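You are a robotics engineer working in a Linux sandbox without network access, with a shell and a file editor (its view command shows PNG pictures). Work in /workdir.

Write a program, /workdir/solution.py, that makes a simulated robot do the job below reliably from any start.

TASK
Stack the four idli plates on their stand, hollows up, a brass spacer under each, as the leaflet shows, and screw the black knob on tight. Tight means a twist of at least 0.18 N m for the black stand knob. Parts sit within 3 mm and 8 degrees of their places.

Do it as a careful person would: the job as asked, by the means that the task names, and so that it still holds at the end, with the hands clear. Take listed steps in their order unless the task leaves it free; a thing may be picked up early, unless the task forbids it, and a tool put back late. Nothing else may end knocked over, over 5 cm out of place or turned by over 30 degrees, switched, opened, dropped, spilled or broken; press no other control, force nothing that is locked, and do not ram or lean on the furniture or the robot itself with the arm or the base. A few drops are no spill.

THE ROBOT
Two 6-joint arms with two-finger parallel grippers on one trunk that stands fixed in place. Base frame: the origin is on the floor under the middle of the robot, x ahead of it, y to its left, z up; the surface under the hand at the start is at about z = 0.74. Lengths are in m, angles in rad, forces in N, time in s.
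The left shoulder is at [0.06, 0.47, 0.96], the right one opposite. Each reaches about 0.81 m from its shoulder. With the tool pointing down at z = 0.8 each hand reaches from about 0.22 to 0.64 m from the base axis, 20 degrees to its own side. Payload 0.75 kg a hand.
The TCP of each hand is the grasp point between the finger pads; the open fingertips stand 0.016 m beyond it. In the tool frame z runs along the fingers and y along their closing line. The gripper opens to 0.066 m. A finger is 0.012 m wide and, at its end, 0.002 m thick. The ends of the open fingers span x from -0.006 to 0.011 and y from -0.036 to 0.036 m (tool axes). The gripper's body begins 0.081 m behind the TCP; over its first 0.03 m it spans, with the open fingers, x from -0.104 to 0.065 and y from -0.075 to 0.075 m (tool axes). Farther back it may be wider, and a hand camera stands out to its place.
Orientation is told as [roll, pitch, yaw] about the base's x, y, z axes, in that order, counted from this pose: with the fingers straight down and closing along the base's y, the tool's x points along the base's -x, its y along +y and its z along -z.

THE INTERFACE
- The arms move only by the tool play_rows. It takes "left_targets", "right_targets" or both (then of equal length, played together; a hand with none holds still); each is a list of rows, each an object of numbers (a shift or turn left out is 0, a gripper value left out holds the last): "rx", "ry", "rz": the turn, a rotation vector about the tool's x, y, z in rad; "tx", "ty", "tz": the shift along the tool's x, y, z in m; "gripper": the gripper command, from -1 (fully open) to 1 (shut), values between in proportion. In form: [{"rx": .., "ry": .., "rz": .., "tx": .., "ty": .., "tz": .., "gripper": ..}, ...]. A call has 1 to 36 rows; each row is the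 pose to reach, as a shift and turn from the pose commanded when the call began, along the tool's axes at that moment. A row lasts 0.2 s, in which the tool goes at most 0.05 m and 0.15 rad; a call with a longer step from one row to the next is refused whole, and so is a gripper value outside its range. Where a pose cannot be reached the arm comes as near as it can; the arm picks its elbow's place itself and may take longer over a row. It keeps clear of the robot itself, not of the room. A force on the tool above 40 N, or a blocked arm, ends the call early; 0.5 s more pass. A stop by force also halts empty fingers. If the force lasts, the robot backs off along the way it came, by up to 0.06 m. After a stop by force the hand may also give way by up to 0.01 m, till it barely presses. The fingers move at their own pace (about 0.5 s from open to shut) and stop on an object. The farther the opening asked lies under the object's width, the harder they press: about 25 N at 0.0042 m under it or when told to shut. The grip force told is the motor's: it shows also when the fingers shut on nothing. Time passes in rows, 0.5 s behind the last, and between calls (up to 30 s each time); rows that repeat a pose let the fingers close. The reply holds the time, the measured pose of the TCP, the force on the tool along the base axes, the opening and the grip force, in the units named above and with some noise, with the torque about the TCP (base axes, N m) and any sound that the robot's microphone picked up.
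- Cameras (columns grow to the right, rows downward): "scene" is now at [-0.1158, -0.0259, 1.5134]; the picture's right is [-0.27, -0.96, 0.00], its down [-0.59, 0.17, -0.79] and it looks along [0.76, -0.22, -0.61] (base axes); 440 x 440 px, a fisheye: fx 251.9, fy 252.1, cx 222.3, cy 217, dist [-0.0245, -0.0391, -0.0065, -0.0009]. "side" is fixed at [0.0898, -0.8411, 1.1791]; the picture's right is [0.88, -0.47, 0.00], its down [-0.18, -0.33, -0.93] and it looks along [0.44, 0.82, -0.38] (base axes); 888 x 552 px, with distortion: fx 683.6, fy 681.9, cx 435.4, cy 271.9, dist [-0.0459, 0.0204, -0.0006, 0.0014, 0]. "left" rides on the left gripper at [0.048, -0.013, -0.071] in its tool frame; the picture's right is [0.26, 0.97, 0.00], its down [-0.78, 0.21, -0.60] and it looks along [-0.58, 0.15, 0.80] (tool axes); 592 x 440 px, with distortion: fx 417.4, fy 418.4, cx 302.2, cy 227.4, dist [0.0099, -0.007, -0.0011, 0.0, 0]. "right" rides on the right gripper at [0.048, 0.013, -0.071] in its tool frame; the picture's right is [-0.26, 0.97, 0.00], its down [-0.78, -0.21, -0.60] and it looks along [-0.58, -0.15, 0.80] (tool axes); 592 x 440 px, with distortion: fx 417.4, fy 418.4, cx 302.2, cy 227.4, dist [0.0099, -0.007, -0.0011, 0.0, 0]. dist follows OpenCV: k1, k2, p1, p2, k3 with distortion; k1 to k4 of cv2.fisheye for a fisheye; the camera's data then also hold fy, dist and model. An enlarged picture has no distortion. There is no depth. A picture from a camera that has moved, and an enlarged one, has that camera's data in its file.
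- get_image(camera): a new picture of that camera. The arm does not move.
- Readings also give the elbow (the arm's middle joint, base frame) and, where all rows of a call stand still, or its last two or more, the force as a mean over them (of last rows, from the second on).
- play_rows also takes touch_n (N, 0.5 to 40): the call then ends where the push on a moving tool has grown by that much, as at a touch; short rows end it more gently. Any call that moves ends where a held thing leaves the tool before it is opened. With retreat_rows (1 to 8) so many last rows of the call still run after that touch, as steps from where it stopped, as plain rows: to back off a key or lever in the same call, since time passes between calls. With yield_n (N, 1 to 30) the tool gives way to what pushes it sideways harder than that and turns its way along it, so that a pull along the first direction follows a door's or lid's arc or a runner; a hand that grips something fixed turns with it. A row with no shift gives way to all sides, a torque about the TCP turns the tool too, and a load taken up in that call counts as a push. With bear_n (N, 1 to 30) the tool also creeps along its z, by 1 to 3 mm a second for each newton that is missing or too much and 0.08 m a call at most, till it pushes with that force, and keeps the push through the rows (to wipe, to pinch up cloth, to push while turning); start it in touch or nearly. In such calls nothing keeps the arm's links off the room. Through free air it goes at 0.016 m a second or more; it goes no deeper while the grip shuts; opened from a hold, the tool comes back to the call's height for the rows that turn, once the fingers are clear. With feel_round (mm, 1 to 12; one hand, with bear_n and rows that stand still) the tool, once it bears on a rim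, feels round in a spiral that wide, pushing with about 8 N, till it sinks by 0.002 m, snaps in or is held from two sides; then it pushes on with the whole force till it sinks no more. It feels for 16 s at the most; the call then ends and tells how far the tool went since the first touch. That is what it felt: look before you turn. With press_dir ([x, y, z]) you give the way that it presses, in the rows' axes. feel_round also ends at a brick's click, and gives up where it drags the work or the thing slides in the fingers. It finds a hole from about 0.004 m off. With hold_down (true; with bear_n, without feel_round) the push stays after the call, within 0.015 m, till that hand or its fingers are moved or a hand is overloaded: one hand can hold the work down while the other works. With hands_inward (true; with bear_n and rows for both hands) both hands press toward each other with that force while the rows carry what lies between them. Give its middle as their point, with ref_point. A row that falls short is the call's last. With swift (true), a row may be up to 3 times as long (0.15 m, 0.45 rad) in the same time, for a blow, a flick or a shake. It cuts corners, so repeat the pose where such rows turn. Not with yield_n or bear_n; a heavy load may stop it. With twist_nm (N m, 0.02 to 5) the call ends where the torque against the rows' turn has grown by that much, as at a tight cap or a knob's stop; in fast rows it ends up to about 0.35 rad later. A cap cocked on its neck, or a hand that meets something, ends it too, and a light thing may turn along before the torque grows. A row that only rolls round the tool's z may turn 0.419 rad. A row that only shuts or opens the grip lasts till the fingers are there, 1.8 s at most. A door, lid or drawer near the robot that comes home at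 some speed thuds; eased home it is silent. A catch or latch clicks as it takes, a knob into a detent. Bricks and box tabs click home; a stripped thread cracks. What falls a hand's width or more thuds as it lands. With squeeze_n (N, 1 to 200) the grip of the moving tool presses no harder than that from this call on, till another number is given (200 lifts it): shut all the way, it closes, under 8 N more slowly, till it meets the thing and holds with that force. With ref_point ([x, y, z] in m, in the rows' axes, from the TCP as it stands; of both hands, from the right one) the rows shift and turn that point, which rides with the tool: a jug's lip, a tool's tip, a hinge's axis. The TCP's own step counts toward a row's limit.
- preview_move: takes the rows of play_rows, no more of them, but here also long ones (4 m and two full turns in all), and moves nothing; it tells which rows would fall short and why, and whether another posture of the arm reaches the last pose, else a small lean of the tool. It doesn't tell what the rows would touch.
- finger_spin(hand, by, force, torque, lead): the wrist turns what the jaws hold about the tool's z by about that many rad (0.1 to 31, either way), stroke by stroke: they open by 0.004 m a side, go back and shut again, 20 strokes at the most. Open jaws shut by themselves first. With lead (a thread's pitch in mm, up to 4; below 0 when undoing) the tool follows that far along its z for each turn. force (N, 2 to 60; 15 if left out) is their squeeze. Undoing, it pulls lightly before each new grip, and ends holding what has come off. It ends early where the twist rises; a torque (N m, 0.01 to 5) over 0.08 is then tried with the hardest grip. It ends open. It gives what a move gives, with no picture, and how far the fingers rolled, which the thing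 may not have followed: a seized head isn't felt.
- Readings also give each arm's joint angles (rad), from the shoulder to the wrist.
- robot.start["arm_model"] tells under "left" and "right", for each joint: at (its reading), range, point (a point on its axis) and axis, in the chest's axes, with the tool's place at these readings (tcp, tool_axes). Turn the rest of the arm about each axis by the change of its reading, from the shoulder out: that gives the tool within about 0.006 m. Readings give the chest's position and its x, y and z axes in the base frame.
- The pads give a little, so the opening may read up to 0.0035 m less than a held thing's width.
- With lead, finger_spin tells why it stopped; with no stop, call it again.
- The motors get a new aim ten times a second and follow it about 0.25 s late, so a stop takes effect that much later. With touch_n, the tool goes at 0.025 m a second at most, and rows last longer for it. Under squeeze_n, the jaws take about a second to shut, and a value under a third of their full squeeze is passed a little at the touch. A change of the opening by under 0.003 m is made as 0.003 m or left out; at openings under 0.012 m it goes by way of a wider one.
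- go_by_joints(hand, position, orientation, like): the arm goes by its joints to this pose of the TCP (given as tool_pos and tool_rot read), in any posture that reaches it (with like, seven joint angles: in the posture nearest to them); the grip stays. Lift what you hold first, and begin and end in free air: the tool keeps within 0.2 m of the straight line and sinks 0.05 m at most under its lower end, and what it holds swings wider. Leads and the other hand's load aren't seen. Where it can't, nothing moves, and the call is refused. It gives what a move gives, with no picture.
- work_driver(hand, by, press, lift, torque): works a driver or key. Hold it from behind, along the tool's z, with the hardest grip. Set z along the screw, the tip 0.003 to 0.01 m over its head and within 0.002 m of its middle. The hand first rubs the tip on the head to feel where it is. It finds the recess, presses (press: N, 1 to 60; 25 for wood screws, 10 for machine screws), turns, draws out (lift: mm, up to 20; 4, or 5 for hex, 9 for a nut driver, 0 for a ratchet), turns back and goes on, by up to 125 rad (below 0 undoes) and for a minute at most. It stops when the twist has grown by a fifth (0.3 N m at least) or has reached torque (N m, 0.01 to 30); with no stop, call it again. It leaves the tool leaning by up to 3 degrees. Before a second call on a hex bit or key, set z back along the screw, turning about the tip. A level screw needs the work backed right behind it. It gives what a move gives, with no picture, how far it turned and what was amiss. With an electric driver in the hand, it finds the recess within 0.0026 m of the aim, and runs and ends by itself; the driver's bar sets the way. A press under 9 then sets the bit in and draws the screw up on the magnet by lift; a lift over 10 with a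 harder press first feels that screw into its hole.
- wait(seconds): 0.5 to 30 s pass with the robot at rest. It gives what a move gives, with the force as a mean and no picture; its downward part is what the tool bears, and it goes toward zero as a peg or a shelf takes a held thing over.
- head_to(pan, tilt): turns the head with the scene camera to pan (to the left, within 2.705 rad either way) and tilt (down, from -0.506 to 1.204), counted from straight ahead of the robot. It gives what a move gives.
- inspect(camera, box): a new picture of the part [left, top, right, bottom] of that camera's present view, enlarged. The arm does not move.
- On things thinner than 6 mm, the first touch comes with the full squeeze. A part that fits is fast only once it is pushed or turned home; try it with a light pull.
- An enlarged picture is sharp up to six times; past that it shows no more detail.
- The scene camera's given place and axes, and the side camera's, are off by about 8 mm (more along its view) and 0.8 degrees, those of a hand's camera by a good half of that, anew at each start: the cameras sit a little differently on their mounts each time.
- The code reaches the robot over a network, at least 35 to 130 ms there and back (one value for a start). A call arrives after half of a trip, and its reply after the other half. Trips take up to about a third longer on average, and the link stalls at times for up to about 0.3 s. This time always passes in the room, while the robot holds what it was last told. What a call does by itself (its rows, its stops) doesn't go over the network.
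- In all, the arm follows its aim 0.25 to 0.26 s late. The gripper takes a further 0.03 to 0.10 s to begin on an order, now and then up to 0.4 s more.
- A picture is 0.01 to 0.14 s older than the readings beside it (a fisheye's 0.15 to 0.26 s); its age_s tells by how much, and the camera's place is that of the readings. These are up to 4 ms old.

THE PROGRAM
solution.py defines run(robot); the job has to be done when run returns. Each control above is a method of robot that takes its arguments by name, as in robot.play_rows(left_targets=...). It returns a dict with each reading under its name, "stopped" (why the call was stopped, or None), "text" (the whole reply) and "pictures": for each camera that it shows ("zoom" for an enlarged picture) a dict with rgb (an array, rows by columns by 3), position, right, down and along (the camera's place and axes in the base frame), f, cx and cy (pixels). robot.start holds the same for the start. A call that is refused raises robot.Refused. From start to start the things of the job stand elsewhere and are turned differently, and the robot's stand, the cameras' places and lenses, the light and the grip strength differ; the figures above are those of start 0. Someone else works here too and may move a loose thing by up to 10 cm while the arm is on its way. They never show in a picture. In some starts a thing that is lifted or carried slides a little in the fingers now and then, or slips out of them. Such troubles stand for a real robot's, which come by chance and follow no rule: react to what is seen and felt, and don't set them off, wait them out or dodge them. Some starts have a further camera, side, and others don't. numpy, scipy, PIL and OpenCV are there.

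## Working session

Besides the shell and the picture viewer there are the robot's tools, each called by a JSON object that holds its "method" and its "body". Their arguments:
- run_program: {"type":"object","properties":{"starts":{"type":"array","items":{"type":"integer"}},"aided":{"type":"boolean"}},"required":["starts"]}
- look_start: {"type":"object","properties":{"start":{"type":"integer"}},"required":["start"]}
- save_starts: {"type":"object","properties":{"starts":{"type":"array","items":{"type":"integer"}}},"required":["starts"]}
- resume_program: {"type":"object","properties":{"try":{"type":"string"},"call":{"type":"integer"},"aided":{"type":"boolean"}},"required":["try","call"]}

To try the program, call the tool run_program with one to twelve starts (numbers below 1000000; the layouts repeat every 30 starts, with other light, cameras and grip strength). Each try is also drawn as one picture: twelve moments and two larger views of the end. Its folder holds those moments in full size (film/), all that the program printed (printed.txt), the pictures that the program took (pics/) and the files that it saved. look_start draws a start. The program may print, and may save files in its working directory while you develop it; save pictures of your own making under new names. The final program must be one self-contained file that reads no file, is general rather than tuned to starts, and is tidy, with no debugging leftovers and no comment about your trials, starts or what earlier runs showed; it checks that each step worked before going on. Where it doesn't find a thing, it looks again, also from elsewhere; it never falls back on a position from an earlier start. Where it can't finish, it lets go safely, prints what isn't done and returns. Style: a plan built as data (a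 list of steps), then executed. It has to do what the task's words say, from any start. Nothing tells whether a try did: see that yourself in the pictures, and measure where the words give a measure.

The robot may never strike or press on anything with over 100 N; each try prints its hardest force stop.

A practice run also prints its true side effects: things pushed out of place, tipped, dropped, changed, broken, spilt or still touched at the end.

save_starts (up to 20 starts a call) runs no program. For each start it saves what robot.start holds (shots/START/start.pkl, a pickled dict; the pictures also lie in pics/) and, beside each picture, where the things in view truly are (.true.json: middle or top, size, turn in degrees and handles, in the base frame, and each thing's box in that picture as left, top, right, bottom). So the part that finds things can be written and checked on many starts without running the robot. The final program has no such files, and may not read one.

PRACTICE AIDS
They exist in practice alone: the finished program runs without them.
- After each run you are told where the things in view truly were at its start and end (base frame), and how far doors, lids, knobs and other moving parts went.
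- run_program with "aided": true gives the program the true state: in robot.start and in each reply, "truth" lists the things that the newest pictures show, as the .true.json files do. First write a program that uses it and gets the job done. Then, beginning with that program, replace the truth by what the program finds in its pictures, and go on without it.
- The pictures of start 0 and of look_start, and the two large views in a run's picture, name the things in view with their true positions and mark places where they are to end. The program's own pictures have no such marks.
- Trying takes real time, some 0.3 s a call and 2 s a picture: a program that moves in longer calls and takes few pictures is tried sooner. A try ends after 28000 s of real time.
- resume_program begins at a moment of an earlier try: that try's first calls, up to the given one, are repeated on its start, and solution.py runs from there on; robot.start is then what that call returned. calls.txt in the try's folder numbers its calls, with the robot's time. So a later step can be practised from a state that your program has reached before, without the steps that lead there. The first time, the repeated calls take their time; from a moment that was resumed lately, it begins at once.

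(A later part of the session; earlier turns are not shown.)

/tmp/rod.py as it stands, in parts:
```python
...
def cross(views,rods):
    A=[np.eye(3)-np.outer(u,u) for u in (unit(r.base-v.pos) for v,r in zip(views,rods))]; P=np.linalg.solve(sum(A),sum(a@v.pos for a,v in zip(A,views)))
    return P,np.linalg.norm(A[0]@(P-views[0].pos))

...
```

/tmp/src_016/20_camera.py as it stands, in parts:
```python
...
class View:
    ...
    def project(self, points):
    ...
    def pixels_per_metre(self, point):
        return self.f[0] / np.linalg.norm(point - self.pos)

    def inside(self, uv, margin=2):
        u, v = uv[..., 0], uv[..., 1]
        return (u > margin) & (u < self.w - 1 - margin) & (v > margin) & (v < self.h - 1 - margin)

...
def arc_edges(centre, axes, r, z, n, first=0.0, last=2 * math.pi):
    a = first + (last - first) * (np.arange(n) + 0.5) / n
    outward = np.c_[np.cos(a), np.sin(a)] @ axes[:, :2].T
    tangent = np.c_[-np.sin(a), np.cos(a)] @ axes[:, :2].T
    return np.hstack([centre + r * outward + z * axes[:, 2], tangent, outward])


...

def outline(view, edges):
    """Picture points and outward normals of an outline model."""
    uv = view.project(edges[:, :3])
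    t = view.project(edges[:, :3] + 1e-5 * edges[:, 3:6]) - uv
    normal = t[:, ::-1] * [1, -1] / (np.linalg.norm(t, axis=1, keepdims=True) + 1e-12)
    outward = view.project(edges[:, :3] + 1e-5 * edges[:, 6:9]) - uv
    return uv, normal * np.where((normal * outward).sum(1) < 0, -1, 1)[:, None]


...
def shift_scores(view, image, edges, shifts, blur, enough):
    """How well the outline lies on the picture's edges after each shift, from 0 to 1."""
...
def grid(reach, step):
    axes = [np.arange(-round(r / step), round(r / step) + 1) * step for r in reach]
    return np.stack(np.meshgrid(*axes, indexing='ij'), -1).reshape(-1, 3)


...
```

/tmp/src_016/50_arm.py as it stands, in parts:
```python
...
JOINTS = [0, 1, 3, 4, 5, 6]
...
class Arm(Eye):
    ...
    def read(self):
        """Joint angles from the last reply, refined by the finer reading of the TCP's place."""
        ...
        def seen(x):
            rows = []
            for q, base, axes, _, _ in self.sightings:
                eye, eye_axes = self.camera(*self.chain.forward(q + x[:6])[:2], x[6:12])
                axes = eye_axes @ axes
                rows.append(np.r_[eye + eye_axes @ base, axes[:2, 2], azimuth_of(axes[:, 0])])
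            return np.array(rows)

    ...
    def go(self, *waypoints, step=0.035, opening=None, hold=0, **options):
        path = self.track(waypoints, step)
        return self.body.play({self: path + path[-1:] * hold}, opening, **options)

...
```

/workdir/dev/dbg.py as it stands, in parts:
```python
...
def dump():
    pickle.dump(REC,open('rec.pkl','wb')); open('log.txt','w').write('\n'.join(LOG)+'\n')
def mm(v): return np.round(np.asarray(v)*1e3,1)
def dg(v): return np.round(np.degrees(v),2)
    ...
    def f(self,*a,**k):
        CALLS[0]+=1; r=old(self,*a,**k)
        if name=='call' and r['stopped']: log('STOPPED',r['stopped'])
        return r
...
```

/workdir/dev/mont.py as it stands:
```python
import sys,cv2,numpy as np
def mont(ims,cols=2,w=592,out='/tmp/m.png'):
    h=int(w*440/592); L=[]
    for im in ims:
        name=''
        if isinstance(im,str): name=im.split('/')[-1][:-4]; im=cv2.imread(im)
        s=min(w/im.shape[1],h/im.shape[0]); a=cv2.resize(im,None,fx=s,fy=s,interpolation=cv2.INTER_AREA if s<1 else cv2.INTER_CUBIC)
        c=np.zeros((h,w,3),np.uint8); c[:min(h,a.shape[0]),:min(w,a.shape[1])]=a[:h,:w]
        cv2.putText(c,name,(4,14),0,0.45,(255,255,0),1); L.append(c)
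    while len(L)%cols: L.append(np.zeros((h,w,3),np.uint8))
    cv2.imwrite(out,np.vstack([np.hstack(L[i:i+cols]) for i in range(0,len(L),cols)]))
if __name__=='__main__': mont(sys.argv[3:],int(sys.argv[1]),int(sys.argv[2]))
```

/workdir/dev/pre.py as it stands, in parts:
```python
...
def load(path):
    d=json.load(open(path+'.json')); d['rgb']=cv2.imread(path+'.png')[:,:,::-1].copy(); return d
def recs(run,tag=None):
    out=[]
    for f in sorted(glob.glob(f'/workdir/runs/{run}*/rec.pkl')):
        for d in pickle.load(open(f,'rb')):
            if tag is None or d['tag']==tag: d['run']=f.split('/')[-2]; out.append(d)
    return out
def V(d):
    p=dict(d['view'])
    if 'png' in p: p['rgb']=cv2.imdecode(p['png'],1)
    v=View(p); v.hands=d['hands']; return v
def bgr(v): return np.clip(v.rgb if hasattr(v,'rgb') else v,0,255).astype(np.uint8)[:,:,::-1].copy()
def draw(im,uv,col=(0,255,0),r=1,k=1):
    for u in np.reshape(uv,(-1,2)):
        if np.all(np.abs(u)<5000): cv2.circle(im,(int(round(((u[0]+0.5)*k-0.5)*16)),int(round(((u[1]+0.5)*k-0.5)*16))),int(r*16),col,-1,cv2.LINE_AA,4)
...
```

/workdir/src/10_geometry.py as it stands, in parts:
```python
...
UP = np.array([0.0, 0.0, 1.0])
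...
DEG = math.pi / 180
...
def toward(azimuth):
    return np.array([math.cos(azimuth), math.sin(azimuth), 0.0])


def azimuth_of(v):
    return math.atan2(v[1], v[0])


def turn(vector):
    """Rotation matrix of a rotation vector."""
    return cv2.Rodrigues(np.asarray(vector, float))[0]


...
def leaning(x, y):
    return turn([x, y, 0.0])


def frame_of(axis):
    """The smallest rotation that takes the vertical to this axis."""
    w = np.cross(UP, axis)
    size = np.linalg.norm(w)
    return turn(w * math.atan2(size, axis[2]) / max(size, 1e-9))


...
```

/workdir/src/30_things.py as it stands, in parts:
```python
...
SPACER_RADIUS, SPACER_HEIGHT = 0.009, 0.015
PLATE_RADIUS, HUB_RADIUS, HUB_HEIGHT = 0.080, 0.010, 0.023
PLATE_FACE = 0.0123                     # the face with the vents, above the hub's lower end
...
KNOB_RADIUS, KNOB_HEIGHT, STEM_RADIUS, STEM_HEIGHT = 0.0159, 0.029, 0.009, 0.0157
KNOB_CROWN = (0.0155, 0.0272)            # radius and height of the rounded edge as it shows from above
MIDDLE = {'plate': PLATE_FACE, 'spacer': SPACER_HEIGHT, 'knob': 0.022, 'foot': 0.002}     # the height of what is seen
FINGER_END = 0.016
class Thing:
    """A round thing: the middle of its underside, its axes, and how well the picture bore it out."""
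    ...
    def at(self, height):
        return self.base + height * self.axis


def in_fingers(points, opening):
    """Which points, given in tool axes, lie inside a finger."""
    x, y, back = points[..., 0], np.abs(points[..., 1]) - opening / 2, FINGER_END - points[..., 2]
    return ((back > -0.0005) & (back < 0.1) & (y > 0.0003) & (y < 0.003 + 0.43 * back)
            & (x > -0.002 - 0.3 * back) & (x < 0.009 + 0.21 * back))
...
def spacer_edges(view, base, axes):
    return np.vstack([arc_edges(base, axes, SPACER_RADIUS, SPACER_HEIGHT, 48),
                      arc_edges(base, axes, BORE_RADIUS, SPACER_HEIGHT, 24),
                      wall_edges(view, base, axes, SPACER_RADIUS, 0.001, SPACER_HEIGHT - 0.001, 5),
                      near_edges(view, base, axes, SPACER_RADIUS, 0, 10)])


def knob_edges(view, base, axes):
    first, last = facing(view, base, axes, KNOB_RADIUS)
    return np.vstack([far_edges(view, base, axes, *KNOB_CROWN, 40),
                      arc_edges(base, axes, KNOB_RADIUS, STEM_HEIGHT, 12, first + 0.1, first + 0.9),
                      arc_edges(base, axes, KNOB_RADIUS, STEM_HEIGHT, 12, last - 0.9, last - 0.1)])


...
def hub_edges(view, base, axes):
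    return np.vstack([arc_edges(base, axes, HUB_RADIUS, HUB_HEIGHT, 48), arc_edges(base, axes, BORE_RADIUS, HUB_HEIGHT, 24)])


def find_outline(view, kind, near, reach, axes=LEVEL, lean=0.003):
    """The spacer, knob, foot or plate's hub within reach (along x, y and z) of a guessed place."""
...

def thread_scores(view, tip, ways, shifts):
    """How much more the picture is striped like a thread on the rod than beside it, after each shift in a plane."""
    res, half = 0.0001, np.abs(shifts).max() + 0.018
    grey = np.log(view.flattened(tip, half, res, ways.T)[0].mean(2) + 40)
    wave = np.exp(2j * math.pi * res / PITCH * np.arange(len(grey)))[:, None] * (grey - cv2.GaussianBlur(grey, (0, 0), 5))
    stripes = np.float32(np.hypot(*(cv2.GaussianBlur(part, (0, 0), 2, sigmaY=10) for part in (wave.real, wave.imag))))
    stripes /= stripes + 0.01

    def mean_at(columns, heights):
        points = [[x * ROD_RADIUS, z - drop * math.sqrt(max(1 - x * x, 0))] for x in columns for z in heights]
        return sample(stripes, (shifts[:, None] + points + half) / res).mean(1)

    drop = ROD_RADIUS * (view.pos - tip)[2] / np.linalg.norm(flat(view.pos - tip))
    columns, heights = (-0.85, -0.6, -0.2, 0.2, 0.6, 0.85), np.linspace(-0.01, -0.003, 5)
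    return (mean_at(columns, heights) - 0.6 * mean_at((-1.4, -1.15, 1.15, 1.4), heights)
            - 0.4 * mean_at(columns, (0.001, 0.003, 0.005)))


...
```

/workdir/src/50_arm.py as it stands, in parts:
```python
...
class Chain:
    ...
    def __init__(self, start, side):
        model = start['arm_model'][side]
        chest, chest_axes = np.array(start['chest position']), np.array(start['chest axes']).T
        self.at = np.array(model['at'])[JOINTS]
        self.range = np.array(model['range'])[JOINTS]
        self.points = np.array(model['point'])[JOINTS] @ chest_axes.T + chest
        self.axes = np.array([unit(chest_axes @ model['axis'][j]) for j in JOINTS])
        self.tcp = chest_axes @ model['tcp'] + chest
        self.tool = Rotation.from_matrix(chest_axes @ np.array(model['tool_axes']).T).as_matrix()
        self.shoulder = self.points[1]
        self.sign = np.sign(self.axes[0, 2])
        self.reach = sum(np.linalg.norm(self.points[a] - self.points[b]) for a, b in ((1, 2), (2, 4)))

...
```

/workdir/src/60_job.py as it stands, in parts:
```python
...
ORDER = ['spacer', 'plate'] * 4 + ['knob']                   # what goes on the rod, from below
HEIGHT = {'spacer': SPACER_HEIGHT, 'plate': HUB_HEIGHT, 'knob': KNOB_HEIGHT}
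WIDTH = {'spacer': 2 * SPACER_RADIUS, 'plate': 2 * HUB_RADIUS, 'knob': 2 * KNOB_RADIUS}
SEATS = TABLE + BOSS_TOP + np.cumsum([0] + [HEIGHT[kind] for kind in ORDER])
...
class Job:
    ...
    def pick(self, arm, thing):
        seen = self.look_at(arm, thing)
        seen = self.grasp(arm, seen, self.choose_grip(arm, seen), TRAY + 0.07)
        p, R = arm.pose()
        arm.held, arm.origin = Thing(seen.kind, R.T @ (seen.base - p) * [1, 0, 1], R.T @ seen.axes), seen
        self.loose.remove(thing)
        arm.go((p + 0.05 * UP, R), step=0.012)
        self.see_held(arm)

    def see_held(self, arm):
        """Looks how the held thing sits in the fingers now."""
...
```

View /tmp/m.png

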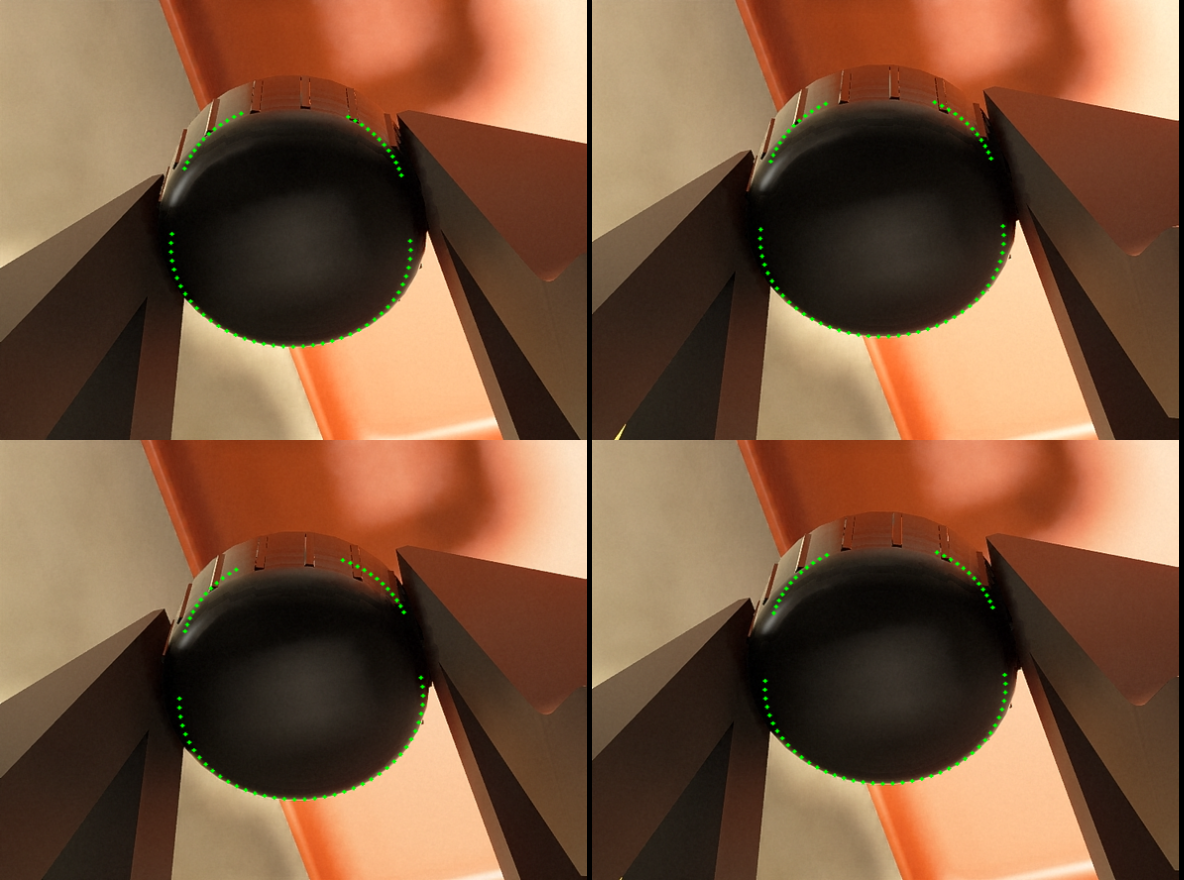

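```bash
cd /workdir; cat > /tmp/t.py <<'E'
exec(open('/workdir/dev/pre.py').read())
ims=[]
D=[d for r in ('016','018','022') for d in recs(r,'see_held') if d['loc']['kind']=='knob']
pickle.dump(D,open('/tmp/heldknob.pkl','wb'))
last={}
for d in D: last.setdefault(d['run'],[]).append(d)
for r,ds in last.items():
    d=ds[min(1,len(ds)-1)]
    if '12' in r[4:]: continue
    v=V(d); L=d['loc']; s=find_outline(v,'knob',L['base'],[0.008]*3,L['axes'],0.03); im=bgr(v); draw(im,v.project(knob_edges(v,s.base,s.axes)[::2,:3]),r=1.3); cv2.putText(im,r+' %.2f'%s.quality,(5,20),0,0.6,(0,255,0),2); ims.append(im)
mont(ims[:12],4,450)
E
python3 /tmp/t.py
```

```text
(no output)
```

View /tmp/m.png

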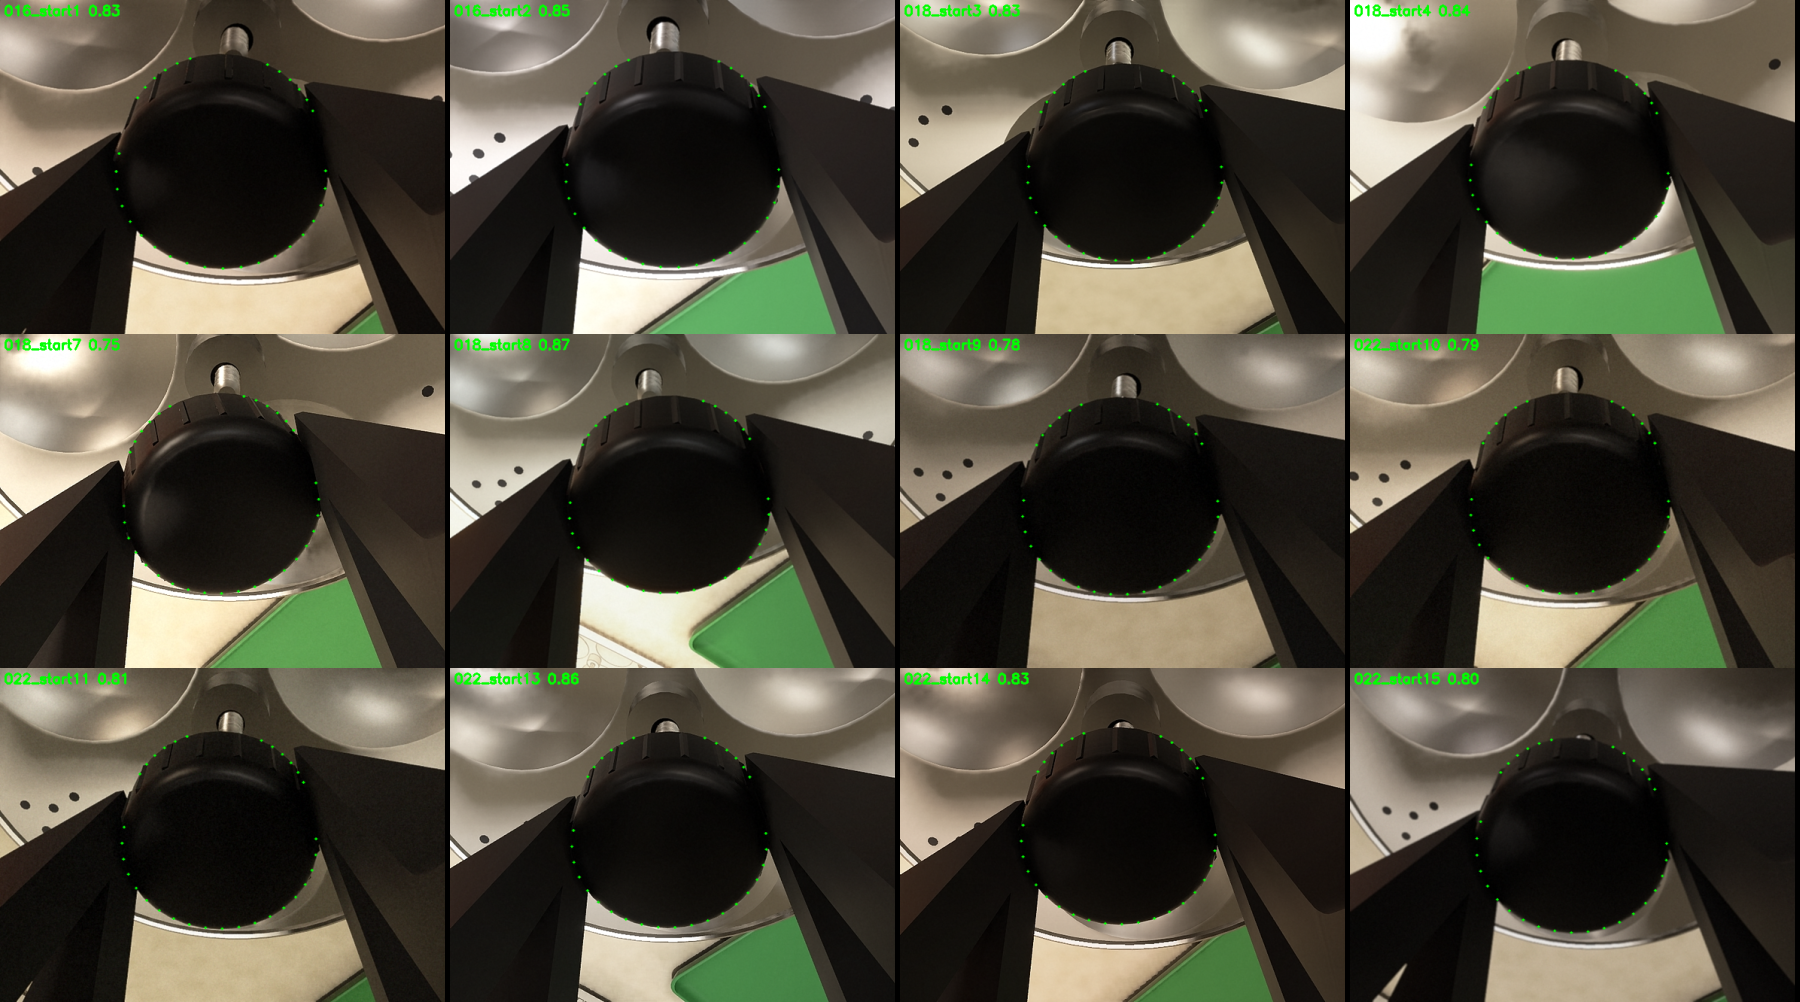

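```bash
cd /workdir; python3 - <<'E'
s=open('src/60_job.py').read()
s=s.replace("        arm.go((p + 0.05 * UP, R), step=0.012)\n        self.see_held(arm)","        arm.go((p + 0.05 * UP, R), step=0.012)\n        if seen.kind != 'knob':          # the knob's wall mirrors the tray; it shows well only over the stack\n            self.see_held(arm)")
open('src/60_job.py','w').write(s)
E
cat > /tmp/t.py <<'E'
exec(open('/workdir/dev/pre.py').read())
R=[d for d in recs('017_start3') if 746<d['call']]
P=np.array([0.476,-0.371,0.754]); ims=[]
for d in R:
    v=V(d); uv=v.project(P); 
    ok=v.inside(uv,20) and (P-v.pos)@v.R[:,2]>0
    if ok and v.pixels_per_metre(P)>1200:
        print(d['call'],d['tag'],d['side'],d['zoom'],ok, round(v.pixels_per_metre(P)))
        r=int(0.035*v.pixels_per_metre(P)); im=bgr(v); im=(255*(im/255)**0.6).astype(np.uint8); M=np.float32([[200/r,0,200-uv[0]*200/r],[0,200/r,200-uv[1]*200/r]]); im=cv2.warpAffine(im,M,(400,400)); cv2.putText(im,str(d['call']),(5,20),0,0.6,(0,255,0),2); ims.append(im)
mont(ims[:8],4,400)
s=pickle.load(open('/workdir/shots/0/start.pkl','rb')); print(np.array(s['arm_model']['left']['range'])[JOINTS])
E
python3 /tmp/t.py
```

```text
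754 find head True True 1251
796 find right True True 4709
803 find right True True 5552
809 table right False True 1218
810 find right True True 5312
[[-3.0543  3.0543]
 [-1.8151  1.2217]
 [ 0.0349  3.1067]
 [-3.0543  3.0543]
 [-1.8326  2.1991]
 [-3.0543  3.0543]]
```

View /tmp/m.png

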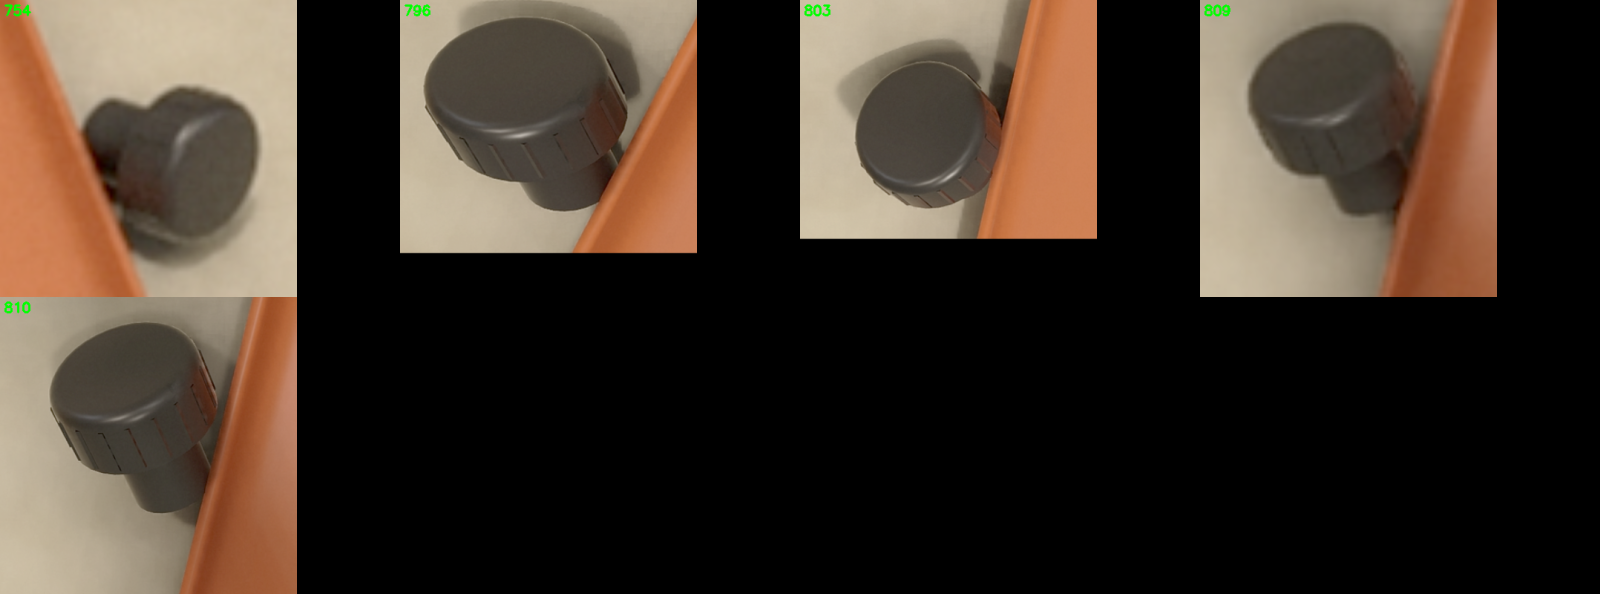

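```bash
cd /workdir; python3 - <<'E'
s=open('src/20_camera.py').read()
s=s.replace('''def outline(view, edges):
''','''def hull_edges(view, corners, n):
    """The outline of the convex body with these corners."""
    ring = corners[cv2.convexHull(np.float32(view.project(corners)), returnPoints=False)[:, 0]]
    ring = np.vstack([ring, ring[0]])
    length = np.r_[0, np.cumsum(np.linalg.norm(np.diff(view.project(ring), axis=0), axis=1))]
    points = np.array([np.interp(np.linspace(0, length[-1], 3 * n + 1), length, c) for c in ring.T]).T
    return np.hstack([points[1::3], points[2::3] - points[:-1:3], points[1::3] - corners.mean(0)])


def outline(view, edges):
''')
open('src/20_camera.py','w').write(s)
s=open('src/30_things.py').read()
s=s.replace("MIDDLE = {","""KNOB_HEAD = [(KNOB_RADIUS, STEM_HEIGHT), (KNOB_RADIUS, 0.026), (0.015, 0.0281), (0.0129, KNOB_HEIGHT)]
KNOB_STEM = [(STEM_RADIUS, 0), (STEM_RADIUS, STEM_HEIGHT)]
HEIGHT = {'spacer': SPACER_HEIGHT, 'plate': HUB_HEIGHT, 'knob': KNOB_HEIGHT}
MIDDLE = {""",1)
s=s.replace('''        return self.base + height * self.axis

''','''        return self.base + height * self.axis

    def reversed(self):
        """The same thing with its other end counted as the top."""
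        return Thing(self.kind, self.at(HEIGHT[self.kind]), self.axes * [1, -1, -1], self.quality)

''',1)
s=s.replace('''def thread_scores(view''','''def tumbled_edges(view, thing):
    """The outline of a spacer, plate or knob whichever way it lies."""
    if thing.kind == 'knob':
        parts = [hull_edges(view, np.vstack([arc_edges(thing.base, thing.axes, r, z, 24)[:, :3] for r, z in part]), n)
                 for part, n in ((KNOB_HEAD, 40), (KNOB_STEM, 26))]
        rings = [np.float32(view.project(part[:, :3])) for part in parts]
        return np.array([edge for part, ring, other in zip(parts, rings, rings[::-1]) for edge, uv in zip(part, ring)
                         if cv2.pointPolygonTest(other, uv, False) < 0])
    rim = arc_edges(thing.base, thing.axes, PLATE_RADIUS, PLATE_FACE, 30)
    if (view.pos - thing.at(HEIGHT[thing.kind] / 2)) @ thing.axis < 0:
        thing = thing.reversed()
    if thing.kind == 'spacer':
        return spacer_edges(view, thing.base, thing.axes)[::2]
    return np.vstack([hub_edges(view, thing.base, thing.axes)[::2], rim])


def find_tumbled(views, kind, middle, reach, axis, lean):
    """The thing whose middle is within reach (along x, y and z) of a guessed place, and whose axis is
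    within so much lean of a guessed one, from one view or more."""
    def best(middle, axis, shifts, blur):
        thing = Thing(kind, middle - HEIGHT[kind] / 2 * axis, frame_of(axis))
        scores = np.array([shift_scores(view, view.grey if kind == 'knob' else view.tones, tumbled_edges(view, thing), shifts,
                                        max(1.0, blur * view.pixels_per_metre(middle)), 0.12) for view in views])
        n = scores.sum(0).argmax()
        return scores[:, n].mean(), middle + shifts[n], axis

    def round_about(axis, lean, apart):
        return [frame_of(axis) @ turn(UP * a) @ leaning(b, 0) @ UP for b in np.arange(0, lean + 1e-6, apart)
                for a in np.linspace(0, 2 * math.pi, max(1, round(2 * math.pi * math.sin(b) / apart)), endpoint=False)]

    step, apart, count = 0.002, (6 if kind == 'plate' else 20) * DEG, 5
    found = [best(middle, way, grid(reach, step), 0.6 * step) for way in round_about(axis, lean, apart)]
    for count in (5, 2, 1):
        step, apart = step / 2, apart / 2
        shifts = grid(np.minimum(reach, 3 * step), step)
        found = [max((best(middle, way, shifts, 0.6 * step) for way in round_about(axis, apart, apart)), key=lambda f: f[0])
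                 for _, middle, axis in sorted(found, key=lambda f: -f[0])[:count]]
    quality, middle, axis = found[0]
    return Thing(kind, middle - HEIGHT[kind] / 2 * axis, frame_of(axis), quality)


def thread_scores(view''',1)
s=s.replace("step, apart, count = 0.002, (6 if kind == 'plate' else 20) * DEG, 5","step, apart = 0.002, (6 if kind == 'plate' else 20) * DEG")
open('src/30_things.py','w').write(s)
s=open('src/60_job.py').read()
s=s.replace("HEIGHT = {'spacer': SPACER_HEIGHT, 'plate': HUB_HEIGHT, 'knob': KNOB_HEIGHT}\n","")
open('src/60_job.py','w').write(s)
s=open('src/10_geometry.py').read()
s=s.replace('''    w = np.cross(UP, axis)
    size = np.linalg.norm(w)
    return turn(w * math.atan2(size, axis[2]) / max(size, 1e-9))''','''    return turn(toward(azimuth_of(axis) + math.pi / 2) * lean_of(axis))''')
s=s.replace('''def turn(vector):''','''def lean_of(v):
    return math.atan2(math.hypot(v[0], v[1]), v[2])


def turn(vector):''')
open('src/10_geometry.py','w').write(s)
E
cat >> dev/pre.py <<'E'

def show(v,t,half=0.035,text=''):
    P=t.at(HEIGHT[t.kind]/2); uv=v.project(P); r=half*v.pixels_per_metre(P); k=200/r
    im=(255*(bgr(v)/255)**0.7).astype(np.uint8); M=np.float32([[k,0,200-uv[0]*k],[0,k,200-uv[1]*k]]); im=cv2.warpAffine(im,M,(540,400))
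    draw(im,(v.project(tumbled_edges(v,t)[:,:3])-uv)*k+200,r=1.8); cv2.putText(im,text,(5,20),0,0.6,(255,255,0),2); return im
E
cat > /tmp/t.py <<'E'
exec(open('/workdir/dev/pre.py').read())
R={d['call']:V(d) for d in recs('017_start3') if d['call'] in (754,796,803,810)}
P=np.array([0.476,-0.371,0.754])+[0.005,-0.004,0.004]; ims=[]
for cs,reach in (((754,),[0.012,0.012,0]),((796,810),[0.012]*3),((796,803),[0.012]*3),((803,),[0.012,0.012,0])):
    t0=time.time(); t=find_tumbled([R[c] for c in cs],'knob',P,reach,UP,math.pi)
    print(cs,mm(t.at(0.0145)),dg(lean_of(t.axis)),dg(azimuth_of(t.axis)),t.quality,time.time()-t0)
    ims+=[show(R[c],t) for c in cs]
R={d['call']:V(d) for d in recs('018_start5') if d['call'] in (377,386,394)}
P=np.array([0.527,0.105,0.752])+[0.005,-0.004,0.004]
for cs,reach in (((377,),[0.012,0.012,0]),((386,394),[0.012]*3),((386,),[0.012]*3)):
    t0=time.time(); t=find_tumbled([R[c] for c in cs],'plate',P,reach,-UP,13*DEG)
    print(cs,mm(t.at(0.0115)),dg(lean_of(t.axis)),dg(azimuth_of(t.axis)),t.quality,time.time()-t0)
    ims+=[show(R[c],t,0.09) for c in cs]
mont(ims,4,450)
E
python3 /tmp/t.py
```

```text
(754,) [ 472.  -371.5  758. ] 121.25 -83.92 0.6420055 0.25092124938964844
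(796, 810) [ 471.5 -373.5  755.2] 60.51 -144.47 0.43387598 2.0464677810668945
(796, 803) [ 471.7 -373.7  755.2] 64.36 -143.48 0.42613962 2.132857084274292
(803,) [ 471.  -375.2  758. ] 56.65 -147.89 0.5541391 0.4791531562805176
(377,) [524. 106. 756.] 175.5 90.0 0.6201929 0.19148874282836914
(386, 394) [529.  107.5 751.5] 176.25 90.0 0.4966542 1.3833460807800293
(386,) [526.2 108.7 753.8] 175.5 90.0 0.6181788 0.6861252784729004
```

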